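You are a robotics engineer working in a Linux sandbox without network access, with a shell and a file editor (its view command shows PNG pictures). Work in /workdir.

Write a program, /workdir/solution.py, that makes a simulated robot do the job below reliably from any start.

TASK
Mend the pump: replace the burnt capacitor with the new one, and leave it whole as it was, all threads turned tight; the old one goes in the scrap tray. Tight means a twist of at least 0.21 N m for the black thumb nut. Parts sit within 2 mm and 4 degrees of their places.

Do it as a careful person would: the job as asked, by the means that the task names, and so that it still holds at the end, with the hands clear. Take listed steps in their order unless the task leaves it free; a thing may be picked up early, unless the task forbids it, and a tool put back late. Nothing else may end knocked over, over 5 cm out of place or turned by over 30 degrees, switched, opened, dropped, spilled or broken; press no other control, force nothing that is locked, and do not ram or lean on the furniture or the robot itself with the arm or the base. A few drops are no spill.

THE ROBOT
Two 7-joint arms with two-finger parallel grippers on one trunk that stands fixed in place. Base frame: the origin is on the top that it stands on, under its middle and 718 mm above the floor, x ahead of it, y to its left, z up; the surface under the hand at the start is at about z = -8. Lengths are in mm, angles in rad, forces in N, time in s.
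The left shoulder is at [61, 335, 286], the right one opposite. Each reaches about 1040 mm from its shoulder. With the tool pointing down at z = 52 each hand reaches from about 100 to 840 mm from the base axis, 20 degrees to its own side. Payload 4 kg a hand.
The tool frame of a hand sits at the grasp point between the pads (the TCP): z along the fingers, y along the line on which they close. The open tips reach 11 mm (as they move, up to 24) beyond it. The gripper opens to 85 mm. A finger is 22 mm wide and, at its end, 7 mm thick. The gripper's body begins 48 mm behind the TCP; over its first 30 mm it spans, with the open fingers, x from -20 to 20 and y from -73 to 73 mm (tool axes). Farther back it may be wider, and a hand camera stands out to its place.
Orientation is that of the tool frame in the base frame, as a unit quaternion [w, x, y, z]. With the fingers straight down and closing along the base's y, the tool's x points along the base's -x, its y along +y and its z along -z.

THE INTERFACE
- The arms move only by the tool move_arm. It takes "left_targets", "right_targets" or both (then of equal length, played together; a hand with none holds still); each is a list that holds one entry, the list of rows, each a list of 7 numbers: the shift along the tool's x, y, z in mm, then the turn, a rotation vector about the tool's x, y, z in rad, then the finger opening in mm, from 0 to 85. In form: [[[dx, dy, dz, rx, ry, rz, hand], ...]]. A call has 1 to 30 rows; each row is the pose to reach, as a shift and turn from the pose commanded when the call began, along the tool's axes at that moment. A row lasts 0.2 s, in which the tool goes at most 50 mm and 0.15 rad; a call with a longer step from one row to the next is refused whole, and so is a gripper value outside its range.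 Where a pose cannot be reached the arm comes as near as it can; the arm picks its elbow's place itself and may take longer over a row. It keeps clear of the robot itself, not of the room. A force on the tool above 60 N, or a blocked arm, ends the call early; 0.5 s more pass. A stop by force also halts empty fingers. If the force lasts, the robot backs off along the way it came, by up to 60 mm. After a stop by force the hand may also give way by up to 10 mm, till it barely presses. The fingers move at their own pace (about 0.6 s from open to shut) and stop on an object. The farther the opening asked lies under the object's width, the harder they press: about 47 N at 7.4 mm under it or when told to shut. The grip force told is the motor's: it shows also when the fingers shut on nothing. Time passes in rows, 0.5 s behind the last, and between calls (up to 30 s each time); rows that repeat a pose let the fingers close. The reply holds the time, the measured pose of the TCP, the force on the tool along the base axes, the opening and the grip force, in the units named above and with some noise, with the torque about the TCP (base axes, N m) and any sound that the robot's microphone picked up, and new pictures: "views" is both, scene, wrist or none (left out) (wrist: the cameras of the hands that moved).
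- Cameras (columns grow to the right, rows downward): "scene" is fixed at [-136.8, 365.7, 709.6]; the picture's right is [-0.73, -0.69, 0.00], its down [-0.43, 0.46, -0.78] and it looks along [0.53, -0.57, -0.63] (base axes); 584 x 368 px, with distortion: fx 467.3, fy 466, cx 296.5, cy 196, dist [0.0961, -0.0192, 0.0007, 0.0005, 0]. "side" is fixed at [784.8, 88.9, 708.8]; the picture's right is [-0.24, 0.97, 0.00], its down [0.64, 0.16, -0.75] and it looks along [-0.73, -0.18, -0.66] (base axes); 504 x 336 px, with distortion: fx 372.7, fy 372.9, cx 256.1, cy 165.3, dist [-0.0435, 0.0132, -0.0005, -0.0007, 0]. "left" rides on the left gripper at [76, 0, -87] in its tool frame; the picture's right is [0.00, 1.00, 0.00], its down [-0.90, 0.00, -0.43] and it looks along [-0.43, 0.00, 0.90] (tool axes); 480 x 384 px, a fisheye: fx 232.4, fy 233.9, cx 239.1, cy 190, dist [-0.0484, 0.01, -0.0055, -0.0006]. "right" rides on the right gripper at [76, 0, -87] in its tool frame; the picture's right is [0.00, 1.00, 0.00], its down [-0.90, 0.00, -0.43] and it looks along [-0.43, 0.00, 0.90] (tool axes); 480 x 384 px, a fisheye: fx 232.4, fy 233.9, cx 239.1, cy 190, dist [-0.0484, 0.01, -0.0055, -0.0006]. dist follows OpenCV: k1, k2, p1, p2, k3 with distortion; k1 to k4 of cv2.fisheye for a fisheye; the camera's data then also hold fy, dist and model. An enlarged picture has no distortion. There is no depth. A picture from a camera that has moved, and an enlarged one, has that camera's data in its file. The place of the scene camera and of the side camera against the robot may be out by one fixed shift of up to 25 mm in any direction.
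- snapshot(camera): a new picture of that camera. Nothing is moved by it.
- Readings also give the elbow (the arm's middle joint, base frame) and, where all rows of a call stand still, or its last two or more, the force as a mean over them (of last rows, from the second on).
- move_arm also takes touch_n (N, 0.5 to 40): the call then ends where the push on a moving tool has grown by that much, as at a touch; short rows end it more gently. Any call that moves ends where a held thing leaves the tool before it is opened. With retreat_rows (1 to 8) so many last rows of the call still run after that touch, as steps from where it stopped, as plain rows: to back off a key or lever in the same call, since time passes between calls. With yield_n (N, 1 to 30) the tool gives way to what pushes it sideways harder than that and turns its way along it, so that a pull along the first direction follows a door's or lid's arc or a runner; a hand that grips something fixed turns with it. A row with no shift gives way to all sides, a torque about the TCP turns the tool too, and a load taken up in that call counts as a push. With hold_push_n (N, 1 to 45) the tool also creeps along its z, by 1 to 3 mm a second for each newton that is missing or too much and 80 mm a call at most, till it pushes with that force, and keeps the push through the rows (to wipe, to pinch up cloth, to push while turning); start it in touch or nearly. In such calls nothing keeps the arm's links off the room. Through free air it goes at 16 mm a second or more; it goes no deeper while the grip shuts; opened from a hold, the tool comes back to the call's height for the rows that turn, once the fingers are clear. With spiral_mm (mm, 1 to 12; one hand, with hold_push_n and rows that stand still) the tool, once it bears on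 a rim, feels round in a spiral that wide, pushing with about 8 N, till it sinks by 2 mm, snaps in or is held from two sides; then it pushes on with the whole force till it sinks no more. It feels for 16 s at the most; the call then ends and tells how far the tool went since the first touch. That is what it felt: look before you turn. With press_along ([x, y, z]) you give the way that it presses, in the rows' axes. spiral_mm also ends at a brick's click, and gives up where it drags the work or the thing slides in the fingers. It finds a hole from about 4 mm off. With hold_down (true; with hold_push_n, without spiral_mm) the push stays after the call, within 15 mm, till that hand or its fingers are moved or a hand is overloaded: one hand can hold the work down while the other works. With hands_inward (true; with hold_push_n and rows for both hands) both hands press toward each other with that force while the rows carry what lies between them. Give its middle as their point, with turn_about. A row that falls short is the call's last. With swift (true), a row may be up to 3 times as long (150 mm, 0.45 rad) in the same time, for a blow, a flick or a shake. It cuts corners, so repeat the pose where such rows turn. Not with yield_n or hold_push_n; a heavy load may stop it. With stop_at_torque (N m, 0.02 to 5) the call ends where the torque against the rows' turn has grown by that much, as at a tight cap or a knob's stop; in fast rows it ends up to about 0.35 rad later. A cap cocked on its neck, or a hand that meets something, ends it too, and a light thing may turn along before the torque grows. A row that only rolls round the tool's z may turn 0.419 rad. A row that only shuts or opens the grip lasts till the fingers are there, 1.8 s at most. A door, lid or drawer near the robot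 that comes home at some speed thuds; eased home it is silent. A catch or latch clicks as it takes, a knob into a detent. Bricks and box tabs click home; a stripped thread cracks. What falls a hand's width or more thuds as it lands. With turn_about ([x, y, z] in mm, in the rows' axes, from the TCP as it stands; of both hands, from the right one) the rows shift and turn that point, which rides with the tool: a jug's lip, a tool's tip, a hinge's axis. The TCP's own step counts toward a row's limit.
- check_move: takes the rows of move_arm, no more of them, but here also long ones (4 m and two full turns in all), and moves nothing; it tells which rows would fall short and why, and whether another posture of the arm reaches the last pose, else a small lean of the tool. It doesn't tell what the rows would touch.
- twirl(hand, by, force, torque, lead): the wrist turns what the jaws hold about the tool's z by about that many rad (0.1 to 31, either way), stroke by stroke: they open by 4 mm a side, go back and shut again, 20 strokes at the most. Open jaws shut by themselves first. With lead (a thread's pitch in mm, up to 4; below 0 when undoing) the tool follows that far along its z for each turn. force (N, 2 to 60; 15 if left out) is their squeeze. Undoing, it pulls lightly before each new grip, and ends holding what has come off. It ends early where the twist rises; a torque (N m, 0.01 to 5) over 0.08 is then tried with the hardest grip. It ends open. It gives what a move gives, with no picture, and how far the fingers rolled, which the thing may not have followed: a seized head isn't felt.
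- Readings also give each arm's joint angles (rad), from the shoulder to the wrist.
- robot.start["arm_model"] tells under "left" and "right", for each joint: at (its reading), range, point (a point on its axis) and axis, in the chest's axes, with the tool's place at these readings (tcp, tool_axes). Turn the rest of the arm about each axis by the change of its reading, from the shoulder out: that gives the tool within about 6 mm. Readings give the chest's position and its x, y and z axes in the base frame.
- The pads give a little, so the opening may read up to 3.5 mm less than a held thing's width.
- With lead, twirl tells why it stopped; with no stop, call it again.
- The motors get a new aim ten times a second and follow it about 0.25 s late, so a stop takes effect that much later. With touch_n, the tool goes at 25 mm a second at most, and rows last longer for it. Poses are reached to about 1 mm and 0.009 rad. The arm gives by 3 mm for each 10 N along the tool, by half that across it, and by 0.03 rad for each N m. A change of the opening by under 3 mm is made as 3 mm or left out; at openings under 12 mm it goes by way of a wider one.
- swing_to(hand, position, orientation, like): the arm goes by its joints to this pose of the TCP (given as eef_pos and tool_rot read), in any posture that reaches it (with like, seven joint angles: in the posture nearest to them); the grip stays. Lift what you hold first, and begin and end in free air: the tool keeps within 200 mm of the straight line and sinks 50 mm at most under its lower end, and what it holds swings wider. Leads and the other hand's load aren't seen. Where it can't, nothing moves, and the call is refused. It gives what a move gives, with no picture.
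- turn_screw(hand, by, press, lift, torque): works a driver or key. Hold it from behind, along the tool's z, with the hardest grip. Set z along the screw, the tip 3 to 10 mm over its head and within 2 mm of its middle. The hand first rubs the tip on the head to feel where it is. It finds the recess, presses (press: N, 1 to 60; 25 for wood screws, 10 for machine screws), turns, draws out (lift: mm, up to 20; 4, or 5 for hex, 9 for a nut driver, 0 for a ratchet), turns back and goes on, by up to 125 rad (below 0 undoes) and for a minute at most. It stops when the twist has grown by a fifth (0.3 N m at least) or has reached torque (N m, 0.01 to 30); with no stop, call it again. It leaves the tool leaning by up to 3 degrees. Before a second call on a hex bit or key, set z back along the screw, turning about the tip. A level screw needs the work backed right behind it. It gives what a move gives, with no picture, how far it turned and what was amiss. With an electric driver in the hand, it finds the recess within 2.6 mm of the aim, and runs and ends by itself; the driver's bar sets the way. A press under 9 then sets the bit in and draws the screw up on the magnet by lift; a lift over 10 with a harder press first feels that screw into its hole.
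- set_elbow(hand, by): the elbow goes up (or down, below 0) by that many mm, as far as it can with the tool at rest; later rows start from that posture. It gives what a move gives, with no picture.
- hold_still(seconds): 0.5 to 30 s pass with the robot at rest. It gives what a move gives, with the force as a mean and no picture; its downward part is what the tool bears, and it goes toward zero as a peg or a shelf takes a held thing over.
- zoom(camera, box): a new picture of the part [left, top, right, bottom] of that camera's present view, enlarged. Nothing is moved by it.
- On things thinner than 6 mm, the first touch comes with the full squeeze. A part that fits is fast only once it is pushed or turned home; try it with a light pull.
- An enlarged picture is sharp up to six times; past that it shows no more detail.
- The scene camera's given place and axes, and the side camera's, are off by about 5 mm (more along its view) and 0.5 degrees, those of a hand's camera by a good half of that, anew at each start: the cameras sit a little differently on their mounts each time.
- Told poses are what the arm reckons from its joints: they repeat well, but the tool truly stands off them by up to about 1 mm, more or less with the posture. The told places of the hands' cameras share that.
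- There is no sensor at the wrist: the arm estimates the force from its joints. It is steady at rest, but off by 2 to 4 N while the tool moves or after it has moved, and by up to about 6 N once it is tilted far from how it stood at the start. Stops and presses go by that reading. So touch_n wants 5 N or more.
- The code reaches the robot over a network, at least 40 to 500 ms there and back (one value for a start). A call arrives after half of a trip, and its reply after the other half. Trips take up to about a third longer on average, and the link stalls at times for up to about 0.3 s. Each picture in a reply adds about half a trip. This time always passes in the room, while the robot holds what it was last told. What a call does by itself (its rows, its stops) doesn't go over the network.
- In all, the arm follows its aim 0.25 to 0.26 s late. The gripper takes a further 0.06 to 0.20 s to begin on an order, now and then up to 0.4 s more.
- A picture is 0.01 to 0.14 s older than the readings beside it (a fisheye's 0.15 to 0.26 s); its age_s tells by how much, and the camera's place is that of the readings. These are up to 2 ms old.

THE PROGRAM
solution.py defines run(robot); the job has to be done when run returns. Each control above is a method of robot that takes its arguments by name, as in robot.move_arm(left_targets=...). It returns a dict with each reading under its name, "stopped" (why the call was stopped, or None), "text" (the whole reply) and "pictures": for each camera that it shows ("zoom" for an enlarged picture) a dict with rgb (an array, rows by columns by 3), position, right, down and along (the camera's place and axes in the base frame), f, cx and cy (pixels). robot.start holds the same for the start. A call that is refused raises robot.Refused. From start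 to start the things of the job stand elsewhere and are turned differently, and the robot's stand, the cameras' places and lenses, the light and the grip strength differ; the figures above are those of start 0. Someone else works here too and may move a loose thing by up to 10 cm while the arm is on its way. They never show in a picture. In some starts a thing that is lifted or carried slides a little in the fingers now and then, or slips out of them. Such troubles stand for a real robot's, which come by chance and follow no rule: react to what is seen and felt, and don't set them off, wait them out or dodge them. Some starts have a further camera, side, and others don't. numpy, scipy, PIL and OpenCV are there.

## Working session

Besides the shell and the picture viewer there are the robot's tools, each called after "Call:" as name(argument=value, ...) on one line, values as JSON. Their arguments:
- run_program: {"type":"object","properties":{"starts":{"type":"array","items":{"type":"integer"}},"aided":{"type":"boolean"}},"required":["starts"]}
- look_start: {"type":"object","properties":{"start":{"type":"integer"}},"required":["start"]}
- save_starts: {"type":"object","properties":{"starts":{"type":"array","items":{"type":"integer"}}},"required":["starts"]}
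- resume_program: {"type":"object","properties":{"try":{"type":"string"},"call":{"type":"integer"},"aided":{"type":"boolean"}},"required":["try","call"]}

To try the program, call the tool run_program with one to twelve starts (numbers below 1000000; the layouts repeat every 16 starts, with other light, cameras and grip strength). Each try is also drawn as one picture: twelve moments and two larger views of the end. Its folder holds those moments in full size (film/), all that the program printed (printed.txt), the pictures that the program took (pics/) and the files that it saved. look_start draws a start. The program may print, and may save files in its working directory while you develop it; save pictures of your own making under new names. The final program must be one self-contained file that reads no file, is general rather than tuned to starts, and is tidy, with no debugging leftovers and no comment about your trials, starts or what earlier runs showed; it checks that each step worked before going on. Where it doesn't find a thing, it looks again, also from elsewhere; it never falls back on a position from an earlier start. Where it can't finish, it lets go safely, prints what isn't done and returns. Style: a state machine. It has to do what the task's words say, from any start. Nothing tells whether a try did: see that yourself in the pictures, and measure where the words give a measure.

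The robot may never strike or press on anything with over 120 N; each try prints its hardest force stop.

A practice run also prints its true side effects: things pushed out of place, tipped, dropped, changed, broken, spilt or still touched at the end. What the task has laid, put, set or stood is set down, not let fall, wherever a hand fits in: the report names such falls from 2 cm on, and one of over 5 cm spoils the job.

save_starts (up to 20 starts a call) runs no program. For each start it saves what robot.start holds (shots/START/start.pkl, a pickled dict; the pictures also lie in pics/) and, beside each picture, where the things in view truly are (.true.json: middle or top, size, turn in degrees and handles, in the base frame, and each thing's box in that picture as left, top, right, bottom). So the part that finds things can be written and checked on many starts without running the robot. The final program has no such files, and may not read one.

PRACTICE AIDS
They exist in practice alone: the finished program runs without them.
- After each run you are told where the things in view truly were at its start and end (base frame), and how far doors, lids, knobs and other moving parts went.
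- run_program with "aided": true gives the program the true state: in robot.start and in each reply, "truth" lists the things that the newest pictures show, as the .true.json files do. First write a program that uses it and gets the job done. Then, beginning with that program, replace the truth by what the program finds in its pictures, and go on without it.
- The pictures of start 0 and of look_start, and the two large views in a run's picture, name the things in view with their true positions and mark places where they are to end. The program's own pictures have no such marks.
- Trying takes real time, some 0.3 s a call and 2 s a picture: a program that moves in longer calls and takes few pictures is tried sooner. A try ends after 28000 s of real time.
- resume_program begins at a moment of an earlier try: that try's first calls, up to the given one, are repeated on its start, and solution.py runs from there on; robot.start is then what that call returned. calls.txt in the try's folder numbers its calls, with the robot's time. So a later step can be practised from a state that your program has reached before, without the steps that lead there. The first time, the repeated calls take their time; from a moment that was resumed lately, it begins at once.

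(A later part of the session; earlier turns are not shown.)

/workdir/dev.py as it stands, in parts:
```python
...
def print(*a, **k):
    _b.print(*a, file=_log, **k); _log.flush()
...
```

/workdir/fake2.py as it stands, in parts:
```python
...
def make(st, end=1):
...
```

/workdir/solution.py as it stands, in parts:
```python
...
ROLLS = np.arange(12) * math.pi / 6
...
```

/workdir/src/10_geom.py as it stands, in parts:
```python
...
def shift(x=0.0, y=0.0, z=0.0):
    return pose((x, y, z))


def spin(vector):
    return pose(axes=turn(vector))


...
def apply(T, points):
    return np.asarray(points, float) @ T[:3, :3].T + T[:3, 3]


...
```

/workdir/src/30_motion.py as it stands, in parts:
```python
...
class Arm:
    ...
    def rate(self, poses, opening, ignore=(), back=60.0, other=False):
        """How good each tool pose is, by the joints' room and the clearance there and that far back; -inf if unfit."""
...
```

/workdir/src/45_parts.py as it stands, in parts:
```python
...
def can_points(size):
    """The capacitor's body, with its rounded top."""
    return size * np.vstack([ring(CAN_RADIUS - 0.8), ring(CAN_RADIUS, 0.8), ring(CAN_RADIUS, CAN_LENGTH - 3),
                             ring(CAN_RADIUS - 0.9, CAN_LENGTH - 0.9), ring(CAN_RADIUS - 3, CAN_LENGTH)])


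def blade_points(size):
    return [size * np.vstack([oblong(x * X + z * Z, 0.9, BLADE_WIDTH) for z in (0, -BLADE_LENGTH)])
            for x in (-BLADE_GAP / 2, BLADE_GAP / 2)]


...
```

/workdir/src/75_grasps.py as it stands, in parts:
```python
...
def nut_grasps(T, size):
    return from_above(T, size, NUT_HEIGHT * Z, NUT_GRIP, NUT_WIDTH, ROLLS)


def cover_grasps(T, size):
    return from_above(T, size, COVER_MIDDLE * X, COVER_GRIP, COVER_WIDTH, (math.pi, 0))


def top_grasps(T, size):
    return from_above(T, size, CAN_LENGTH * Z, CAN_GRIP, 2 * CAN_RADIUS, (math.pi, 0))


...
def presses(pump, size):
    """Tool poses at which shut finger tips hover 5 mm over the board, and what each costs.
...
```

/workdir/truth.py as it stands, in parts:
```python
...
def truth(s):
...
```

```bash
cd /workdir && cat src/80_job.py
```

```text
# ---------------------------------------------------------------- the job

TIGHT = 0.32        # N m asked of the last turn, well over the 0.21 N m that count as tight
HOLD_DOWN = 35.0    # N on the board while the old capacitor is pulled


class Job(Bench):
    """Each state does one step, checks it and names the next state."""

    def __init__(self, robot):
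        super().__init__(robot)
        self.views = [arm.eye.first for arm in self.rig.arms]
        self.surveys, self.measured, self.scrapped = 0, False, False

    # -- finding everything

    def survey(self):
        self.rig.table, self.surveys = -5.0, self.surveys + 1
        offset = 70 * heading(2.0 * self.surveys) * (self.surveys > 1)
        self.rest(self.main)
        for arm in (self.helper, self.main):
            for x, y, yaw, lean in ((260, 130, math.pi, 0), (330, 40, 0, 0), (230, 140, 0, -0.35), (380, 560, 0, 0)):
                T = downward(offset * (y < 500) + (x, y * arm.side, 420), yaw)
                try:
                    arm.travel([T @ spin(lean * Y), T @ spin(0.6 * Z), T @ spin(-0.6 * Z)], 85)
                except Trouble:
                    continue
                self.views.append(arm.eye.look())
        self.find_pump()
        points = landmarks(self.views)
        points = points[(np.abs(points[:, 2] - 140) < 125) & (self.rig.distance(points) > 30)]
        leaflet = find_leaflet(points, self.rig.table)
        if leaflet is not None:
            self.note("leaflet", leaflet)
            self.footprints += list(apply(leaflet, oblong(0 * X, 0.9 * LEAFLET_WIDTH, 0))[:, :2])
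        for name in ("tray", "block", "new"):
            height = self.rig.table + (CAN_RADIUS if name == "new" else LOOKS[name][1][2])
            for T in self.sightings(name, self.views, height):
                if self.rig.distance(T[:3, 3], (name,)) > 0:
                    self.note_sighting(name, T)
                    self.footprints.append(T[:2, 3])
                    break
        for name in ("tray", "new") + ("leaflet", "block") * (self.surveys == 1):
            if name not in self.places:
                raise Trouble(f"the {name} is nowhere to be seen")
        return "measure"

    def find_pump(self):
        """Looks closer at what may be the cover until the warning sign turns up."""
        for T in self.sightings("cover", self.views, self.rig.table + PUMP_HEIGHT):
            arm = self.looker(T[:3, 3])
            try:
                self.face(arm, T[:3, 3], (230, 280))
            except Trouble:
                continue
            cover = level_cover(arm.eye.zoom(T[:3, 3], 80), T[2, 3], self.size, 8.0)
            if cover is not None:
                self.footprints += list(apply(cover, oblong(0 * X, 150, 108))[:, :2])
                return self.note_pump(cover)
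        raise Trouble("the pump is nowhere to be seen")

    def measure(self):
        """Each hand looks at the warning sign from all round, to learn its camera's place and the pump's."""
        def ease(arm):
            return (arm.rate(top_grasps(self.socket, self.size), 40, self.rig.solids).max()
                    + arm.rate(nut_grasps(self.places["tray"] @ shift(z=40), 1), 40, self.rig.solids).max().clip(-100))

        self.helper, self.main = sorted(self.rig.arms, key=ease)
        for arm in (self.helper, self.main):
            self.rest(arm.other)
            if not self.circle(arm) and arm is self.main:
                raise Missing("cover")
        self.measured = True
        return "unscrew"

    def circle(self, arm):
        """Tells whether the hand saw the sign well enough."""
        def sign():
            return apply(self.places["pump"], SIGN.mean(0) * self.size)

        axes = downward(sign() + 60 * Z, 0)
        axes = (axes @ spin(-arm.chain.solve(axes)[0][0, 6] * arm.chain.sense * Z))[:3, :3]
        order, sights, miss = arm.chain.sense * (-1 if arm.joints[6] > 0 else 1), [], np.inf
        for roll, height, lean in ((-2.4, 170, 0 * X), (-1.6, 100, 0.4 * Y), (-0.8, 60, 0 * X), (-0.5, 75, -0.4 * X),
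                                   (0.3, 75, 0.4 * X), (0.8, 60, 0 * X), (1.6, 75, -0.3 * Y), (2.4, 60, 0 * X)):
            away = np.cross(unit(sign() - arm.chain.shoulder), Z)
            ways = list(itertools.product((0, 50, 100), (0, 0.35, 0.7, 1.0, -0.35)))
            poses = [pose(sign(), turn(slant * away) @ axes) @ spin(roll * order * Z) @ spin(lean) @ shift(z=-height - more)
                     for more, slant in ways]
            try:
                arm.travel(arm.ranked(poses, 85, np.abs(ways) @ (0.2, 40), back=0), 85)
            except Trouble:
                continue
            view = arm.eye.zoom(sign(), 45)
            corners = sign_near(view, self.places["pump"], self.size)
            if corners is not None:
                sights.append((view, corners))
            if corners is not None and len(sights) > 1:
                cover, size, miss = calibrate(arm.eye, sights, self.places["pump"], self.size)
                if miss < 1.5:
                    self.size, self.rig.table = size, cover[2, 3] - PUMP_HEIGHT * size
                    self.note_pump(cover)
        if len(sights) < 5 or miss > 1.5:
            arm.eye.correction = np.zeros(6)
        return len(sights) >= 5 and miss <= 1.5

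    # -- opening the pump

    def for_turning(self, poses, way, room=1.5):
        """Of the tool poses at the nut, those first that leave the wrist room to turn that way."""
        chain = self.main.chain
        costs = 6 * np.abs(chain.solve(poses)[0][:, 6] + room * way * chain.sense)
        return np.array(self.main.ranked(poses, 45, costs, ("nut", "cover", "stud", *CANS)))

    def reach_nut(self, way):
        """Brings the open hand round the nut on the stud."""
        arm = self.main
        self.rest(arm.other)
        arm.travel(self.for_turning(nut_grasps(self.places["pump"], self.size), way) @ shift(z=-50), 45)
        self.note_pump(self.see_cover(arm))
        self.reach(arm, self.for_turning(nut_grasps(self.places["pump"], self.size), way)[0], 45)

    def unscrew(self):
        arm = self.main
        self.reach_nut(-1)
        for _ in range(8):
            if "come off" in arm.act("twirl", by=-25.0, force=25.0, lead=-1.0, torque=0.7)["text"]:
                break
        else:
            raise Trouble("the nut does not come off")
        self.fitted.remove("nut")
        self.hold(arm, "nut", inverse(nut_grasps(np.eye(4), self.size)[0]))
        arm.opening = 0.0
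        arm.advance(-25)
        return "park_nut"

    def park_nut(self):
        self.park(self.main, 0.0)
        return "lift_cover"

    def grip_cover(self):
        arm, ignore = self.main, ("cover", "stud", *CANS)

        def grasps():
            return np.array(arm.ranked(cover_grasps(self.places["cover"], self.size), 75, np.array([0, 3]), ignore))

        self.rest(arm.other)
        arm.travel(grasps() @ shift(z=-70), 75)
        cover = self.see_cover(arm)
        self.note_pump(cover) if "cover" in self.fitted else self.note("cover", cover)
        self.reach(arm, grasps()[0], 75)
        self.take(arm, "cover", COVER_WIDTH * self.size, 5.0)

    def lift_cover(self):
        arm = self.main
        self.grip_cover()
        arm.advance(-12, 3)
        arm.advance(-(COVER_HEIGHT + STUD_HEIGHT) * self.size - 4, 12)
        self.fitted.remove("cover")
        return "park_cover"

    def park_cover(self):
        self.park(self.main, COVER_HEIGHT * self.size)
        return "pull_old"

    # -- the old capacitor

    def hold_down(self):
        """The helper presses on the board, for the pump is light enough to come up with the capacitor."""
        arm = self.helper
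        poses, costs = presses(self.places["pump"], self.size)
        poses = np.array(arm.ranked(poses, 0, costs, back=45, other=True))
        arm.grip(0)
        T = arm.travel(shift(z=6) @ poses @ shift(z=-45), within=1.0) @ shift(z=45)
        if arm.feel(T, 5, 12) or not arm.feel(shift(z=-20) @ T, 1.5, 9):
            raise Trouble("the helping hand does not find the board")
        arm.play([arm.aim] * 8, hold_push_n=HOLD_DOWN, hold_down=True, press_along=(-arm.aim[2, :3]).tolist())
        return T

    def pull_old(self):
        arm = self.main

        def grasps():
            return np.array(arm.ranked(top_grasps(self.socket, self.size), 44, np.array([0, 3]), ("old", "stud")))

        self.rest(arm.other)
        arm.travel(grasps() @ shift(z=-55), 44)
        self.see_board(arm)
        self.reach(arm, grasps()[0], 44)
        self.take(arm, "old", 2 * CAN_RADIUS * self.size)
        press = self.hold_down()
        seated, unloaded = arm.aim, arm.reading("wrist_force")[2]
        arm.advance(-26, 2)
        if arm.reading("wrist_force")[2] < unloaded - 10:
            arm.go(seated, step=2)
            raise Trouble("the old capacitor does not come out")
        self.fitted.remove("old")
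        self.helper.go(press, step=5)
        self.helper.advance(-45)
        arm.advance(-60, 15)
        self.rest(self.helper)
        return "scrap_old"

    def scrap_old(self):
        arm = self.main if self.main.holds else self.helper
        self.face(arm, self.middle("tray"), (130, 200), ahead=70)
        self.spot("tray", arm.eye.look(), 130)
        floor = self.places["tray"] @ shift(z=3 + BLADE_LENGTH * self.size)
        poses = [floor @ spin(yaw * Z) @ inverse(arm.grasp) for yaw in np.arange(16) * math.pi / 8]
        self.lower(arm, arm.ranked(poses, 45, np.tile([6, 3, 0, 3], 4), ("tray", "table")))
        arm.eye.zoom(self.middle("tray"), 80)
        self.scrapped = True
        return "pick_new"

    # -- the new capacitor

    def study_new(self, arm):
        """Looks at the lying capacitor from its ends, to learn just where it lies and which end has the blades."""
        can = lying([*self.middle("new")[:2], self.rig.table + CAN_RADIUS * self.size], bearing(self.places["new"][:3, 2]))
        seen = []
        for _ in range(2):
            self.face(arm, apply(can, 10 * Z), side=-can[:3, 2])
            can, found, _, blades = self.see_can(arm, can, [0.5, 6, 6, 0.25, 0.02, 1e-4], 12)
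            if found < 0.4:
                raise Missing("new")
            seen.append((blades, len(seen), frame(can[:3, 3], can[:3, 2] * (1, 1, 0), Z)))
            if blades > 0.4:
                break
            can = seen[-1][2] @ shift(z=CAN_LENGTH * self.size) @ spin(math.pi * X)
        self.note("new", max(seen)[2])

    def pick_new(self):
        self.study_new(self.looker(self.middle("new")))
        options, ignore = [], ("new", "table")
        for arm, way, cost in [(self.helper, "foot", 0)] + [(arm, way, cost) for arm in self.rig.arms
                                                            for way, cost in (("across", 25), ("ends", 35))]:
            poses, costs, width = lying_grasps(self.places["new"], self.size, way)
            options.append(((arm.rate(poses, width + 14, ignore) - costs).max() - cost, arm, way, poses, costs, width))
        _, arm, way, poses, costs, width = max(options, key=lambda option: option[0])
        self.rest(arm.other)
        poses = np.array(arm.ranked(poses, width + 14, costs, ignore))
        T = arm.travel(poses @ shift(z=-60), width + 14) @ shift(z=60)
        can, found, _, _ = self.see_can(arm, self.places["new"], [0.5, 3, 3, 0.05, 0.02, 1e-4])
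        if found < 0.35:
            raise Missing("new")
        T = pose((can - self.places["new"])[:3, 3] * (1, 1, 0)) @ T
        self.note("new", can)
        self.reach(arm, T, width + 14, back=45)
        self.take(arm, "new", width)
        arm.advance(-60, 15)
        return "hand_over" if way == "foot" else "relay_new"

    def relay_new(self):
        """Lays the capacitor where the helper can take it by its foot."""
        arm = self.main if self.main.holds else self.helper
        spots, costs = self.free_spots(self.middle("pump") * (1, 0.5, 1) + 80 * X, 120)
        cans = np.array([lying(spot + CAN_RADIUS * self.size * Z, yaw) for spot in spots for yaw in ROLLS])
        grasps, grasp_costs, width = lying_grasps(cans[0], self.size, "foot")
        foot = inverse(cans[0]) @ grasps[grasp_costs.argmin()]
        costs = np.repeat(costs, len(ROLLS)) - self.helper.rate(cans @ foot, width + 14, ("table",))
        poses = cans @ inverse(frame((0, 0, 0), Z, -arm.grasp[2, :3])) @ inverse(arm.grasp)
        self.lower(arm, arm.ranked(poses, arm.width + 14, costs, ("table",)))
        return "pick_new"

    def meetings(self):
        """Poses of the helper for passing the capacitor, the best first."""
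        giver, taker = self.helper, self.main
        level = inverse(frame((0, 0, 0), Z, giver.grasp[2, :3]))
        places = np.array(list(itertools.product((200, 270, 340, 410), (-200, -100, 0, 100, 200), (170, 250, 330))))
        cans, costs = [], []
        for place, safe in zip(places, self.on_table(places, 0)):
            for azimuth, lean, roll in itertools.product((1.1, 1.57, 2.0), (0.7, 1.0), (0, 0.4, -0.4)):
                axis = math.sin(lean) * heading(azimuth * taker.side) + math.cos(lean) * Z
                cans.append(frame(place, axis, -Z) @ spin(roll * Z) @ level)
                costs.append(0.03 * place[2] + 5 * abs(roll) + 10 * (not safe))
        takes = np.array([top_grasps(can, self.size) for can in cans])
        costs = costs - taker.rate(takes, 50, back=90).reshape(-1, 2).max(1)
        return giver.ranked(np.array(cans) @ inverse(giver.grasp), 50, costs, back=90)

    def read_blades(self, looker, holder):
        """Puts the holder's grasp of the capacitor right by what the looker's camera sees of the blades."""
        can, _, rolled, blades = self.see_can(looker, holder.pose @ holder.grasp, [2.5, 2.5, 3, 0.05, 0.05, 1e-4], 7)
        if blades < 0.33:
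            raise Trouble("the capacitor's blades are not to be seen")
        holder.grasp = inverse(holder.pose) @ pose(can[:3, 3], rolled[:3, :3])

    def hand_over(self):
        giver, taker = self.helper, self.main
        self.read_blades(giver, giver)
        giver.travel(self.meetings())
        self.read_blades(giver, giver)
        can = giver.pose @ giver.grasp
        grasp = inverse(can) @ taker.choose(top_grasps(can, self.size), 50, back=90)
        taker.travel(can @ grasp @ shift(z=-85), 50)
        taker.go(can @ grasp @ shift(z=-35), within=0.7)
        can, found, _, _ = self.see_can(taker, can, [3, 3, 2, 0.03, 0.03, 1e-4], 7)
        if found < 0.3:
            raise Trouble("the new capacitor is not to be seen in the helping hand")
        self.places["new"] = can
        taker.go(can @ grasp @ shift(z=-28), within=0.7)
        if taker.feel(can @ grasp, 4, 10) and taker.feel(can @ grasp, 4, 10):
            raise Trouble("the hands met")
        self.take(taker, "new", 2 * CAN_RADIUS * self.size)
        giver.holds, giver.load = None, ()
        giver.grip(55)
        giver.advance(-45)
        giver.go(giver.aim @ shift(x=35))
        self.read_blades(giver, taker)
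        giver.advance(-50)
        return "plug_in"

    def plug_in(self):
        arm, depth = self.main, BLADE_LENGTH * self.size

        def homes():
            poses = np.array([self.socket @ spin(roll * Z) @ inverse(arm.grasp) for roll in (0, math.pi)])
            return np.array(arm.ranked(poses, 40, 3 * poses[:, :3, 0] @ self.socket[:3, 0], ("stud", "pump")))

        self.rest(arm.other)
        self.peer(arm, self.middle("pump"), homes()[0], 35, 135)
        self.see_board(arm)
        arm.travel(shift(z=75) @ homes())
        can, found, _, _ = self.see_can(arm, arm.pose @ arm.grasp, [2, 1, 2, 0.01, 0.04, 1e-4], 4)
        if found > 0.3:
            arm.grasp = inverse(arm.pose) @ can
        T = homes()[0]
        arm.seat(T, depth, depth - 2.3, 1.0)
        self.rig.heard.clear()
        for force in (32.0, 40.0):
            if not any("snap" in sound for sound in self.rig.heard):
                arm.feel(shift(*(arm.pose - T)[:2, 3], -22) @ T, 1.0, force)
        if arm.pose[2, 3] > T[2, 3] + 2.5 and not any("snap" in sound for sound in self.rig.heard):
            raise Trouble("the new capacitor does not go home")
        self.let_go(arm)
        self.fitted.add("new")
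        arm.advance(-55)
        self.see_board(arm)
        return "take_cover"

    # -- closing the pump

    def take_cover(self):
        self.grip_cover()
        self.main.advance(-30, 10)
        return "fit_cover"

    def fit_cover(self):
        arm, lift = self.main, (COVER_HEIGHT + STUD_HEIGHT) * self.size
        self.peer(arm, self.middle("pump"), self.places["pump"] @ inverse(arm.grasp), 85, 150)
        self.see_board(arm)
        arm.travel(shift(z=lift + 15) @ self.places["pump"] @ inverse(arm.grasp))
        cover = arm.pose @ arm.grasp
        view = arm.eye.zoom(apply(cover, COVER_MIDDLE * X), 50)
        corners = sign_near(view, cover, self.size)
        if corners is not None:
            cover, miss = fit_sign(view, corners, cover, self.size, np.array([3, 1, 3, 0.005, 0.03, 0.01]))
            arm.grasp = inverse(arm.pose) @ cover if miss < 3 else arm.grasp
        T = self.places["pump"] @ inverse(arm.grasp)
        arm.go(shift(z=lift + 5) @ T, within=0.7)
        if arm.feel(shift(z=18) @ T, 5, 9) and arm.feel(shift(z=18) @ T, 5, 9):
            raise Trouble("the cover meets something on its way down")
        arm.seat(T, 13.0, 2.2, 0.8)
        self.let_go(arm)
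        self.fitted.add("cover")
        arm.advance(-70)
        self.note("cover", self.places["pump"])
        if abs(self.see_cover(arm, doubt=5.0)[2, 3] - self.places["pump"][2, 3]) > 2:
            raise Trouble("the cover does not sit on the pump")
        return "take_nut"

    def take_nut(self):
        arm = self.main

        def grasps():
            return np.array(arm.ranked(nut_grasps(self.places["nut"], self.size), 50, ignore=("nut", "table")))

        self.rest(arm.other)
        arm.travel(grasps() @ shift(z=-55), 50)
        self.spot("nut", arm.eye.zoom(self.middle("nut"), 35), 30)
        self.reach(arm, grasps()[0], 50)
        self.take(arm, "nut", NUT_WIDTH * self.size)
        arm.advance(-50, 15)
        return "start_nut"

    def start_nut(self):
        """Gives the nut its first turn without letting go, and tries with a light pull whether it has caught."""
        arm, rim = self.main, STUD_HEIGHT * self.size

        def homes():
            return self.for_turning(np.array([self.places["pump"] @ spin(roll * Z) @ inverse(arm.grasp) for roll in ROLLS]), 1, 2.4)

        self.peer(arm, apply(self.places["pump"], SIGN.mean(0) * self.size), homes()[0], 35, 75)
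        cover = self.see_cover(arm)
        if gap(cover, self.places["pump"])[0] > 2:
            self.note_pump(cover)
        arm.travel(shift(z=40) @ homes())
        self.places["nut"] = nut = arm.pose @ arm.grasp
        for T in self.sightings("nut", [arm.eye.zoom(self.middle("nut"), 25)]):
            if np.linalg.norm(T[:3, 3] - self.middle("nut")) < 6:
                arm.grasp = inverse(arm.pose) @ pose(T[:3, 3] - self.middle("nut")) @ nut
                break
        T = homes()[0]
        arm.go(shift(z=rim + 4) @ T, step=15, within=0.4)
        if not arm.feel(shift(z=1) @ T, 0.8, 6):
            raise Trouble("the nut does not find the stud")
        about = arm.aim @ arm.grasp
        arm.play([about @ spin(-0.14 * k * Z) @ inverse(arm.grasp) for k in range(1, 31)], hold_push_n=6.0)
        caught = arm.aim
        arm.go(shift(z=4.5) @ caught, step=1.0)
        if arm.pose[2, 3] > caught[2, 3] + 3:
            raise Trouble("the nut has not caught the thread")
        arm.go(caught, step=2)
        self.let_go(arm)
        self.fitted.add("nut")
        return "tighten"

    def tighten(self):
        arm = self.main
        for _ in range(6):
            if "torque asked for" in arm.act("twirl", by=25.0, force=25.0, lead=1.0, torque=TIGHT)["text"]:
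                break
        else:
            raise Trouble("the nut does not come tight")
        arm.grip(50)
        arm.advance(-60)
        arm.eye.zoom(self.places["pump"][:3, 3], 60)
        return "finish"

    def finish(self):
        for arm in self.rig.arms:
            self.rest(arm)
        return "done"
```

```bash
cd /workdir && cat dev.py mk.py fake2.py t/dry.py truth.py off.py mont.py; cat fake.py | head -120; ls runs
```

```text
# ---- development only
import pickle, time, os, builtins as _b
np.set_printoptions(precision=2, suppress=True, linewidth=220)
_log = open('log.txt', 'w')
def print(*a, **k):
    _b.print(*a, file=_log, **k); _log.flush()
TRUTH = {}; DEV = {'job': None, 'state': '', 'n': 0, 'pic': 0}
def _note(r):
    t = r.get('truth')
    if t:
        for a in (t['things'] if isinstance(t, dict) else t):
            if 'centre' in a: TRUTH[a['name']] = a
_call = Rig.call
def _logged(self, control, **k):
    try:
        r = _call(self, control, **k)
    except Exception as e:
        print('  REFUSED', control, e); raise
    _note(r); DEV['n'] += 1
    h = k.get('hand') or ('left' if 'left_targets' in k else 'right' if 'right_targets' in k else None)
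    R = self.readings
    opts = {a: round(b, 2) if isinstance(b, float) else b for a, b in k.items() if 'targets' not in a and a not in ('hand', 'position', 'orientation', 'like')}
    if h and control != 'check_move':
        n = len(k.get(h + '_targets', [[]])[0])
        extra = [l for l in r['text'].split('\n') if not (l.strip().startswith(('left_', 'right_', 'chest', 'clock')) or 'joints allow' in l)]
        print(f"  #{DEV['n']} {control} {h} n={n} {opts or ''} t={R['clock']} p={R[h+'_eef_pos']} q={np.round(R[h+'_joint angles'],2).tolist()} F={R[h+'_wrist_force']} M={R[h+'_moment']} w={R[h+'_grip_width']}/{R[h+'_finger_force']} {' | '.join(extra)}")
    elif control == 'check_move':
        print(f"  #{DEV['n']} check_move {h}", r['text'].replace('\n', ' | '))
    return r
Rig.call = _logged
def keep(name, v, **more):
    cv2.imwrite(name + '.png', v.rgb[:, :, ::-1])
    d = {k: x for k, x in v.__dict__.items() if k in ('tool', 'told', 'focal', 'centre', 'bend')}
    a = v.eye.arm; j = DEV['job']
    d.update(hand=a.name, correction=v.eye.correction.copy(), mount=v.eye.mount, width=a.width, joints=a.joints, holds=a.holds, grasp=a.grasp,
             other_tool=a.other.pose, other_joints=a.other.joints, other_width=a.other.width, other_holds=a.other.holds, other_grasp=a.other.grasp,
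             table=a.rig.table, truth=dict(TRUTH), **more)
    if j: d.update(size=j.size, places=dict(j.places))
    pickle.dump(d, open(name + '.pkl', 'wb'))
    return v
def _kept(f, kind):
    def g(self, *a, **k):
        v = f(self, *a, **k); name = f"v{DEV['n']:03d}_{DEV['state']}_{kind}{self.arm.name[0]}"
        print('  picture', name)
        return keep(name, v)
    return g
Eye.zoom = _kept(Eye.zoom, 'z'); Eye.look = _kept(Eye.look, 'f')
def save_job(job, state):
    d = dict(size=job.size, places=job.places, footprints=job.footprints, table=job.rig.table, solids={k: [(s.to_own, s.half) for s in v] for k, v in job.rig.solids.items()},
             main=job.main.name, state=state, arms=[(a.opening, a.holds, a.grasp, a.held_width, a.load, a.aim, a.eye.correction) for a in job.rig.arms])
    pickle.dump(d, open(f"job{DEV['n']:03d}_{state}.pk", 'wb'))
def load_job(robot):
    import base64, zlib
    st, d = pickle.loads(zlib.decompress(base64.b64decode(SAVED)))
    class R:
        start = st
        def __getattr__(self, k): return getattr(robot, k)
    job = DEV['job'] = Job(R()); rig = job.rig
    rig.readings.update(robot.start); rig.call('hold_still', seconds=0.5)
    job.size, job.places, job.footprints, rig.table = d['size'], d['places'], d['footprints'], d['table']
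    rig.solids = {k: [Solid(inverse(a), *h) for a, h in v] for k, v in d['solids'].items()}
    job.main, job.helper = rig.arms if d['main'] == 'left' else rig.arms[::-1]
    for a, v in zip(rig.arms, d['arms']):
        a.opening, a.holds, a.grasp, a.held_width, a.load, a.aim, a.eye.correction = v
    for k, v in d.get('more', {}).items(): setattr(job, k, v)
    return job
# mk.py SCRIPT [RUNFOLDER JOBFILE] -> solution.py
import sys, glob, pickle, base64, zlib, numpy as np
txt = ''.join(open(f).read() for f in sorted(glob.glob('src/*.py'))) + open('dev.py').read()
if len(sys.argv) > 2:
    folder, jobf = sys.argv[2], sys.argv[3]
    s = int(folder.rstrip('/').split('start')[-1])
    try:
        st = pickle.load(open(f'{folder}/start.pk', 'rb'))
    except FileNotFoundError:
        st = pickle.load(open(f'shots/{s}/start.pkl', 'rb'))
    st = dict(st); st['pictures'] = {k: dict(v, rgb=np.zeros_like(v['rgb'])) for k, v in st['pictures'].items() if k in ('left', 'right')}
    job = pickle.load(open(glob.glob(f'{folder}/job*{jobf}*.pk')[0], 'rb'))
    txt += f"SAVED = {base64.b64encode(zlib.compress(pickle.dumps((st, job)))).decode()!r}\n"
txt += open(sys.argv[1]).read()
open('solution.py', 'w').write(txt)
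exec(open('/workdir/fake.py').read().split('def make(')[0].replace('G = Job.measure', 'G = Job.measure'))
EXTRA = {4: dict(tray=(120, 631, 60), block=(30, 198, 0), leaflet=(-150, 400, 95)), 8: dict(tray=(11, 210, 100), block=(40, -195, 0), leaflet=(-170, 0, 90)), 14: dict(block=(236, 27, 0))}
AXIS = {1: -159, 7: -90}
Fake.hold_still = lambda s, **k: s.reply()
_tw = Fake.twirl
def tw(s, hand, by, **o):
    r = _tw(s, hand, by); r['text'] = 'come off, torque asked for'; return r
Fake.twirl = tw
def make(st, end=1):
    r = Fake(st); job = r.job = Job(r); t = _t.truth(st); rig = job.rig
    p = t['blue water pump']; job.size = s = p['size'][0] / 223; rig.table = z = p['foot_top_z'][0]
    job.note_pump(upright([*t['black thumb nut']['centre'][:2], z + 183 * s], math.radians(p['yaw'])))
    job.footprints += list(apply(job.places['pump'], oblong(0 * X, 150, 108))[:, :2])
    for n, m in (('tray', 'scrap tray'), ('block', 'spares block'), ('leaflet', 'water pump leaflet')):
        x, y, yaw = (*t[m]['centre'][:2], t[m]['yaw']) if m in t else EXTRA[st][n]
        T = upright([x, y, z], math.radians(yaw))
        if n == 'leaflet': T = T @ shift(y=-94); job.footprints += list(apply(T, oblong(0 * X, 0.9 * LEAFLET_WIDTH, 0))[:, :2])
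        else: job.footprints.append(T[:2, 3])
        job.note(n, T)
    k = t['new capacitor']; job.footprints.append(k['centre'][:2])
    yaw = AXIS.get(st % 16, k['yaw'] + 90)
    job.note('new', frame([*k['centre'][:2], z + 14.8 * s], end * heading(math.radians(yaw)), Z) @ shift(z=-20 * s))
    take = job.take
    def take2(arm, name, width, *a): r.thing[arm.name] = width; take(arm, name, width, *a)
    job.take = take2
    return r, job
Eye.zoom = Eye.look = lambda s, *a, **k: s.first
import sys; sys.path.insert(0,'/workdir')
from fake2 import *
import traceback
def dry(st, end=1):
    r,job=make(st, end)
    job.see_cover=lambda arm,**k: job.places['cover']
    job.see_can=lambda arm,can,*a: (can,1,can,1)
    job.see_board=lambda arm: None; job.spot=lambda *a: None; job.sightings=lambda *a: []
    G['sign_near']=lambda *a: np.zeros((3,2))
    cnt={}
    G['calibrate']=lambda eye,sights,cover,size:(cnt.update({eye.arm.name[0]:len(sights)}),(cover,size,0))[1]
    G['fit_sign']=lambda v,c,T,*a:(T,0)
    Arm.seat=lambda s,T,*a: s.go(T)
    out=[]; t0=time.time(); state='measure'; n=0
    hd=job.hold_down
    def hd2():
        try: T=hd(); D=inverse(job.places['pump'])@T; out.append(f"press {apply(D,24*Z)[:2].round()} z{D[:3,2].round(1)}"); return T
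        except Trouble as e: out.append(f'NOHOLD {e}'); return job.helper.aim
    job.hold_down=hd2
    while state!='done' and n<25:
        n+=1
        try:
            was=state; state=getattr(job,state)()
        except Trouble as e:
            if 'caught' in str(e): job.let_go(job.main); state='tighten'; continue
            out.append(f'TROUBLE {state}: {e} @{[f.name for f in traceback.extract_tb(e.__traceback__)][1:]}'); break
        if was=='park_cover': out.append(f"nut {job.places['nut'][:2,3].round()} cover {job.places['cover'][:2,3].round()}")
        if state=='relay_new': out.append('RELAY '+' '.join(f'{a.name} {a.width:.0f}' for a in job.rig.arms if a.holds))
        if was=='relay_new': out.append(f"to {job.middle('new').round()}")
        if was=='hand_over': out.append(f"meet {job.main.pose[:3,3].round()}")
    print(st,end,job.main.name,cnt,round(r.t),f'{time.time()-t0:.0f}s',*out,flush=True)
for st in sys.argv[1:]: dry(abs(int(st)), -1 if st[0]=='-' else 1)
import json, glob, pickle
def truth(s):
    seen = {}
    for f in glob.glob(f'/workdir/shots/{s}/pics/*.true.json'):
        for t in json.load(open(f))['things']:
            if 'centre' in t: seen[t['name']] = t
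    for f in sorted(glob.glob(f'/workdir/runs/0*_start{s}/[sv]*.pkl')):
        d = pickle.load(open(f, 'rb')).get('truth') or {}
        if isinstance(d, dict) and 'things' in d: d = d['things']
        if isinstance(d, list): d = {a['name']: a for a in d}
        for k, v in d.items():
            if 'centre' in v: seen.setdefault(k, v)
    return seen
# offline helpers: load the sources and saved views
import glob, pickle, types, sys, os
def load_src():
    g = {}
    for f in sorted(glob.glob('/workdir/src/*.py')):
        exec(compile(open(f).read(), f, 'exec'), g)
    return g
globals().update({k: v for k, v in load_src().items() if not k.startswith('__')})
np.set_printoptions(precision=2, suppress=True, linewidth=220)
class FakeEye:
    def __init__(self): self.correction = np.zeros(6)
def load(path, eye=None):
    path = path.rsplit('.', 1)[0] if path.endswith(('.png', '.pkl')) else path
    d = pickle.load(open(path + '.pkl', 'rb'))
    v = View.__new__(View); v.__dict__.update(d)
    v.rgb = cv2.imread(path + '.png')[:, :, ::-1].copy()
    if eye is None:
        eye = FakeEye(); eye.correction = d.get('correction', np.zeros(6)).copy()
    v.eye = eye; v.path = path
    return v
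def draw(v, pts, colour=(0, 255, 0), im=None, r=1):
    if im is None: im = v.rgb[:, :, ::-1].copy()
    for p in np.reshape(v.project(pts), (-1, 2)):
        if np.abs(p).max() < 5000: cv2.circle(im, (int(round(p[0] * 16)), int(round(p[1] * 16))), r * 16, colour, -1, cv2.LINE_AA, 4)
    return im
def sheet(name, ims, cols=4, size=360, labels=None):
    out = []
    for i, im in enumerate(ims):
        k = size / max(im.shape[:2]); im = cv2.resize(im, None, fx=k, fy=k, interpolation=cv2.INTER_AREA if k < 1 else cv2.INTER_CUBIC)
        if im.ndim == 2: im = cv2.cvtColor(im, cv2.COLOR_GRAY2BGR)
        if labels: cv2.putText(im, str(labels[i]), (4, 14), 0, 0.45, (0, 255, 255), 1)
        out.append(im)
    H = max(i.shape[0] for i in out); W = max(i.shape[1] for i in out)
    out = [cv2.copyMakeBorder(i, 0, H - i.shape[0], 0, W - i.shape[1], 0) for i in out]
    while len(out) % cols: out.append(np.zeros_like(out[0]))
    cv2.imwrite(f'/workdir/view/{name}.png', np.vstack([np.hstack(out[i:i + cols]) for i in range(0, len(out), cols)]))
import sys,cv2,numpy as np
out,cols=sys.argv[1],int(sys.argv[2]); fs=sys.argv[3:]
S=int(__import__('os').environ.get('S',480))
ims=[]
for f in fs:
    im=cv2.imread(f); k=S/max(im.shape[:2])
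    if abs(k-1)>1e-6: im=cv2.resize(im,None,fx=k,fy=k,interpolation=cv2.INTER_AREA if k<1 else cv2.INTER_CUBIC)
    ims.append((f,im))
H=max(i.shape[0] for _,i in ims);W=max(i.shape[1] for _,i in ims)
res=[]
for f,im in ims:
    im=cv2.copyMakeBorder(im,0,H-im.shape[0],0,W-im.shape[1],0)
    p=f.split('/'); lab=(p[1].split('_')[-1]+' ' if len(p)>2 else '')+p[-1][:-4]
    cv2.putText(im,lab,(4,16),0,0.5,(0,255,255),1); res.append(im)
while len(res)%cols: res.append(np.zeros_like(res[0]))
cv2.imwrite('/workdir/view/'+out+'.png',np.vstack([np.hstack(res[i:i+cols]) for i in range(0,len(res),cols)]))
# kinematic stand-in for the robot, for dry runs of the planning
import sys; sys.path.insert(0,'/workdir')
from off import *
import truth as _t, time
G = Job.measure.__globals__
def layout(st):
    t = {}
    for s in (st + 48, st + 32, st + 16, st):
        t.update({k: v for k, v in _t.truth(s).items() if 'centre' in v})
    for f in glob.glob(f'runs/*_start{st}/*.pkl'):
        if 's2' in f or 's3' in f or 'survey' in f:
            for k, v in pickle.load(open(f, 'rb')).get('truth', {}).items(): t.setdefault(k, v)
    return t
class Fake:
    class Refused(Exception): pass
    def __init__(s, st):
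        s.start = pickle.load(open(f'shots/{st}/start.pkl', 'rb')); S = s.start
        chest = pose(S['chest position'], np.array(S['chest axes']).T)
        s.c = {h: Chain(S['arm_model'][h], chest) for h in HANDS}
        s.q = {h: np.array(S[h + '_joint angles']) for h in HANDS}; s.w = {h: 85.0 for h in HANDS}; s.f = {h: 0 for h in HANDS}
        s.aim = {h: s.c[h].forward(s.q[h])[0][0] for h in HANDS}; s.thing = {h: 0 for h in HANDS}; s.t = 0; s.job = None; s.worst = (1e9,); s.state = ''
    def reply(s, stop=None, text=''):
        r = dict(stopped=stop, text=text, clock=s.t)
        for h in HANDS:
            T = s.c[h].forward(s.q[h])[0][0]
            r.update({h + '_eef_pos': T[:3, 3], h + '_tool_rot': np.roll(Rotation.from_matrix(T[:3, :3]).as_quat(), 1), h + '_joint angles': s.q[h].copy(), h + '_grip_width': s.w[h], h + '_finger_force': s.f[h],
                      h + '_wrist_force': np.zeros(3), h + '_moment': np.zeros(3)})
        return r
    def step(s, h, T1):
        c = s.c[h]; q = s.q[h]
        for _ in range(4):
            T, p, ax = c.forward(q); T = T[0]
            miss = np.r_[(T1[:3, 3] - T[:3, 3]) / 1000, turn_vector(T1[:3, :3] @ T[:3, :3].T)]
            if np.abs(miss).max() < 2e-5: break
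            J = np.c_[np.cross(ax[0], T[:3, 3] - p[0]) / 1000, ax[0]].T; W = np.ones(7)
            for _ in range(2):
                dq = W * (J.T @ np.linalg.solve((J * W) @ J.T + 1e-6 * np.eye(6), miss))
                over = (q + dq > c.range[:, 1]) | (q + dq < c.range[:, 0])
                if not over.any(): break
                W[over] = 1e-6
            q = np.clip(q + dq, *c.range.T)
        s.q[h] = q
        return gap(c.forward(q)[0][0], T1)
    def move_arm(s, left_targets=None, right_targets=None, **o):
        h = 'left' if left_targets else 'right'; rows = np.array((left_targets or right_targets)[0]); A = s.aim[h]
        assert len(rows) <= 30
        Ts = [A] + [nudged(A, r) for r in rows]
        for a, b in zip(Ts, Ts[1:]):
            d, an = gap(a, b)
            if d > 50 or an > 0.15: raise s.Refused(f'step {d} {an}')
        stop = None
        if 'touch_n' in o and gap(Ts[0], Ts[1])[0] < 1.3 and len(Ts) > 6: Ts = Ts[:-4]; stop = 'as was asked'
        for T in Ts[1:]:
            d, an = s.step(h, T); s.t += 0.2
            if d > 3 or an > 0.03: s.aim[h] = s.c[h].forward(s.q[h])[0][0]; return s.reply(None, 'out of reach')
        s.aim[h] = Ts[-1]; s.t += 0.6
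        s.w[h] = max(rows[-1, 6], s.thing[h]); s.f[h] = 40 if rows[-1, 6] < s.thing[h] else 0
        if not s.f[h]: s.thing[h] = 0
        return s.reply(stop)
    def set_elbow(s, hand, by):
        arm = [a for a in s.job.rig.arms if a.name == hand][0]; s.q[hand] = np.clip(arm.posture, *s.c[hand].range.T); s.t += 2; s.elbows = getattr(s, 'elbows', 0) + 1
        return s.reply()
    def swing_to(s, hand, position, orientation, like):
        s.t += np.abs(s.q[hand] - like).max() / 0.3; s.q[hand] = np.array(like); s.elbows = getattr(s, 'elbows', 0) + 1
        return s.reply()
    def twirl(s, hand, by, **o):
        if by < 0: s.thing[hand] = s.w[hand] = 28.5 * s.job.size; s.f[hand] = 40
        else: s.thing[hand] = 0; s.w[hand] = 36; s.f[hand] = 0
        return s.reply('the twist rose')
    def check_move(s, **o): return s.reply()
def make(st, end=1):
    r = Fake(st); job = r.job = Job(r); t = layout(st); rig = job.rig
    p = t['blue water pump']; job.size = s = p['size'][0] / 223; rig.table = z = p['foot_top_z'][0]
    job.note_pump(upright([*t['black thumb nut']['centre'][:2], z + 183 * s], math.radians(p['yaw'])), 'cover', 'nut')
    job.footprints += [apply(job.places['pump'], [u, v, 0])[:2] for u in (-75, 75) for v in (-54, 54)]
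    for n, m in (('tray', 'scrap tray'), ('block', 'spares block')):
        if m in t: job.note(n, upright([*t[m]['centre'][:2], z], math.radians(t[m]['yaw']))); job.footprints.append(t[m]['centre'][:2])
    k = t.get('water pump leaflet')
    if k:
        L = upright(k['centre'], math.radians(k['yaw']))
        rig.solids['leaflet'] = [Solid(L @ spin([math.atan2(k['size'][2], k['size'][1]), 0, 0]), k['size'][0] / 2, math.hypot(*k['size'][1:]) / 2, 5), Solid(L @ shift(0, 45, -60), 197, 45, 60)]
        job.footprints += [apply(L, [u, -90, 0])[:2] for u in (-195, 195)]
    k = t['new capacitor']; job.footprints.append(k['centre'][:2])
    yaw = AXIS.get(st % 16, k['yaw'] + 90)
    job.note('new', frame([*k['centre'][:2], z + 14.8 * s], end * heading(math.radians(yaw)), Z) @ shift(z=-20 * s))
    take = job.take
    def take2(arm, name, width, *a): r.thing[arm.name] = width; take(arm, name, width, *a)
    job.take = take2
    return r, job
AXIS = {1: -159, 7: -90}
Eye.zoom = Eye.look = lambda *a, **k: None
G['warning_signs'] = lambda v: []
G['print'] = lambda *a, **k: None
002_start10
004_start13
005_start13
006_start13
007_start13
008_start0
008_start11
008_start3
008_start4
008_start6
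008_start8
009_start1
009_start10
009_start12
009_start14
009_start2
009_start5
009_start7
009_start9
010_start13
010_start15
010_start2
010_start5
011_start13
011_start15
011_start2
011_start5
012_start13
```

View /workdir/start0/pics/000_scene.png

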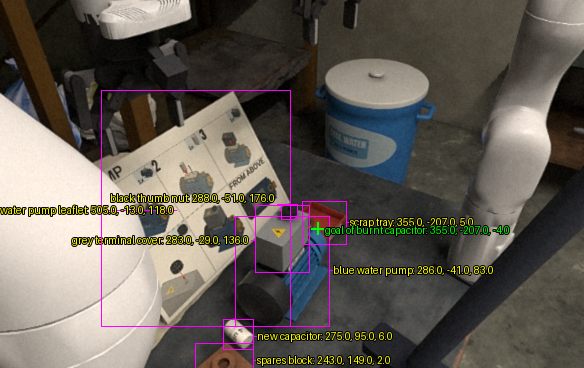

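```bash
cd /workdir && cat > t/lay.py <<'EOF'
import sys; sys.path.insert(0,'/workdir')
from truth import truth
for s in range(16):
    t=truth(s)
    def f(n):
        if n not in t: return '?'
        a=t[n]; return f"({a['centre'][0]:.0f},{a['centre'][1]:.0f},{a['centre'][2]:.0f}|{a.get('yaw',0):.0f})"
    print(s,'pump',f('blue water pump'),'nut',f('black thumb nut'),'new',f('new capacitor'),'tray',f('scrap tray'),'block',f('spares block'),'leaf',f('water pump leaflet'), t.get('water pump leaflet',{}).get('size'))
import json
print(json.dumps(truth(6),indent=0)[:2500].replace('\n',' '))
EOF
python3 t/lay.py
```

```text
0 pump (286,-41,83|-76) nut (288,-51,176|-62) new (275,95,6|-91) tray (355,-207,5|-81) block (243,149,2|-90) leaf (505,-13,118|-79) [394.0, 181.0, 249.0]
1 pump (223,41,86|-84) nut (224,31,177|-61) new (220,168,9|-69) tray (247,-156,7|-52) block (206,248,5|-54) leaf (461,74,121|-81) [395.0, 181.0, 250.0]
2 pump (292,-14,90|-86) nut (292,-24,183|109) new (265,233,11|117) tray (191,-277,11|-100) block (317,175,7|-77) leaf (467,-90,125|-103) [401.0, 184.0, 253.0]
3 pump (125,-3,89|-104) nut (123,-13,185|63) new (282,221,11|134) tray (183,-240,7|-73) block (263,165,4|-92) leaf (468,-89,117|-102) [388.0, 178.0, 245.0]
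4 pump (204,372,95|72) nut (207,384,200|72) new (16,66,6|69) tray ? block ? leaf ? None
5 pump (153,-109,86|-68) nut (157,-119,183|-100) new (307,75,6|-143) tray (303,-297,4|-81) block (275,131,1|-88) leaf (474,-90,115|-85) [389.0, 178.0, 246.0]
6 pump (149,31,91|-105) nut (146,20,190|-10) new (373,149,8|146) tray (243,-222,5|-73) block (277,188,3|-112) leaf (453,-42,122|-100) [407.0, 187.0, 257.0]
7 pump (267,-32,90|-98) nut (266,-42,185|-98) new (245,219,11|132) tray (286,-289,7|-58) block (210,161,4|-99) leaf (477,-10,118|-80) [390.0, 179.0, 246.0]
8 pump (131,16,97|87) nut (132,28,196|-95) new (-9,-88,14|-93) tray ? block ? leaf ? None
9 pump (192,-43,88|-98) nut (191,-54,180|-98) new (289,163,12|76) tray (254,-263,9|-104) block (229,174,5|-91) leaf (461,10,120|-77) [392.0, 180.0, 247.0]
10 pump (259,14,91|-108) nut (256,4,184|-108) new (290,211,13|-10) tray (260,-241,12|-85) block (239,208,9|-98) leaf (471,-9,126|-91) [400.0, 184.0, 253.0]
11 pump (194,-153,94|-13) nut (204,-156,188|-13) new (303,78,13|-19) tray (314,-347,10|-62) block (243,101,9|-107) leaf (483,-113,126|-77) [402.0, 185.0, 254.0]
12 pump (205,-75,94|-90) nut (205,-86,190|106) new (155,151,17|155) tray (298,-288,12|-52) block (202,101,10|-79) leaf (469,-48,131|-77) [414.0, 190.0, 261.0]
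13 pump (234,30,95|-110) nut (231,20,190|-110) new (207,297,13|86) tray (288,-216,12|-97) block (202,224,9|-97) leaf (476,34,125|-84) [397.0, 182.0, 251.0]
14 pump (225,-174,94|-74) nut (228,-184,190|-74) new (340,173,12|49) tray (226,-419,11|-73) block ? leaf (456,-208,130|-95) [418.0, 192.0, 264.0]
15 pump (264,-66,90|-79) nut (266,-76,182|168) new (244,141,13|-99) tray (283,-257,12|-73) block (183,185,9|-47) leaf (462,-7,123|-78) [390.0, 179.0, 246.0]
{ "blue water pump": { "name": "blue water pump", "centre": [ 149.0, 31.0, 91.0 ], "size": [ 229.0, 111.0, 197.0 ], "yaw": -105.0, "tilt": 0, "foot_top_z": [ -7.0, 190.0 ], "box": [ 90, 18, 216, 97 ] }, "grey terminal cover": { "name": "grey terminal cover", "centre": [ 152.0, 43.0, 149.0 ], "size": [ 97.0, 58.0, 65.0 ], "yaw": -105.0, "tilt": 0, "foot_top_z": [ 116.0, 181.0 ], "box": [ 101, 10, 184, 77 ] }, "new capacitor": { "name": "new capacitor", "centre": [ 373.0, 149.0, 8.0 ], "size": [ 30.0, 30.0, 61.0 ], "yaw": 146.0, "tilt": 90, "foot_top_z": [ -14.0, 29.0 ], "box": [ 201, 132, 228, 155 ] }, "black thumb nut": { "name": "black thumb nut", "centre": [ 146.0, 20.0, 190.0 ], "size": [ 30.0, 29.0, 17.0 ], "yaw": -10.0, "tilt": 0, "foot_top_z": [ 181.0, 198.0 ], "box": [ 107, 27, 134, 53 ] }, "water pump leaflet": { "name": "water pump leaflet", "centre": [ 453.0, -42.0, 122.0 ], "size": [ 407.0, 187.0, 257.0 ], "yaw": -100.0, "tilt": 0, "foot_top_z": [ -6.0, 251.0 ], "box": [ 35, 123, 227, 280 ] }, "scrap tray": { "name": "scrap tray", "centre": [ 243.0, -222.0, 5.0 ], "size": [ 98.0, 85.0, 25.0 ], "yaw": -73.0, "tilt": 0, "foot_top_z": [ -7.0, 17.0 ], "box": [ 58, 79, 105, 130 ] }, "spares block": { "name": "spares block", "centre": [ 277.0, 188.0, 3.0 ], "size": [ 71.0, 71.0, 21.0 ], "yaw": -112.0, "tilt": 0, "foot_top_z":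 [ -7.0, 14.0 ], "box": [ 213, 83, 254, 122 ] } }
```

```bash
cd /workdir && cat >> src/75_grasps.py <<'EOF'


def scrap_places(tray, size):
    """Poses of a capacitor that touches the tray's floor, so that it stands or tips into the tray; and their costs."""
    points, poses, costs = np.vstack([can_points(size), *blade_points(size)]), [], []
    for lean, toward in [(0, 0), *itertools.product((0.35, 0.7), ROLLS)]:
        for roll in ROLLS:
            T = spin(toward * Z) @ shift(x=-12 * (lean > 0)) @ spin(lean * Y) @ spin(roll * Z)
            poses.append(tray @ shift(z=3 - apply(T, points)[:, 2].min()) @ T)
            costs.append(25 * lean + 4 * abs(math.cos(toward + roll)))
    return np.array(poses), np.array(costs)
EOF
cat > t/ease.py <<'EOF'
import sys; sys.path.insert(0,'/workdir')
from fake2 import *
for st in range(16):
    r,job=make(st); s=job.size; P=job.places['pump']; out=[]
    for arm in job.rig.arms:
        ig=('nut','cover','stud',*CANS)
        pl,c=scrap_places(job.places['tray'],s)
        g=top_grasps(np.eye(4),s)[0]
        v=[arm.rate(nut_grasps(P,s),45,ig).max(), arm.rate(cover_grasps(P,s),75,ig).max(), arm.rate(top_grasps(job.socket,s),44,ig).max(), (arm.rate(pl@g,45,('tray','table'))-c).max()]
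        po,pc=presses(P,s); arm.other.load=()
        v.append((arm.other.rate(po,0,('nut','cover'),back=45)-pc).max())
        out.append(np.round(v))
    print(st,*out)
EOF
OMP_NUM_THREADS=1 python3 t/ease.py
```

```text
0 [ -0.  -1.  -1.  -0. -14.] [ -0.  -1.  -1.  -7. -13.]
1 [ -0.  -1.  -1.  -1. -13.] [ -0.  -1.  -1.  -9. -13.]
2 [ -0.  -1.  -1.  -4. -13.] [ -0.  -1.  -1. -18. -13.]
3 [ -0.  -1.  -1.  -3. -13.] [ -0.  -1.  -1. -18. -13.]
4 [ -6. -inf -inf  -6. -12.] [-inf -inf -inf -inf -13.]
5 [ -0.  -1.  -1.  -1. -13.] [ -0.  -1.  -0.  -9. -13.]
6 [ -0.  -1.  -1.  -1. -13.] [ -0.  -1.  -1. -11. -13.]
7 [ -0.  -1.  -1.  -1. -13.] [ -0.  -1.  -1. -10. -13.]
8 [ -0.  -1.  -1. -31. -13.] [ -0.  -1.  -1.  -5. -13.]
9 [ -0.  -1.  -1.  -0. -13.] [ -0.  -1.  -1. -10. -13.]
10 [ -0.  -1.  -1.  -0. -12.] [ -0.  -1.  -1.  -9. -14.]
11 [ -0.  -0.  -0.  -9. -13.] [ -0.  -6.  -6.  -9. -12.]
12 [ -0.  -1.  -1.  -1. -13.] [ -0.  -1.  -1.  -9. -13.]
13 [ -0.  -1.  -1.  -0. -12.] [ -0.  -1.  -1.  -9. -13.]
14 [ -0.  -1.  -1. -10. -13.] [ -0.  -3.  -1. -11. -12.]
15 [ -0.  -1.  -1.  -0. -14.] [ -0.  -1.  -1. -10. -13.]
```

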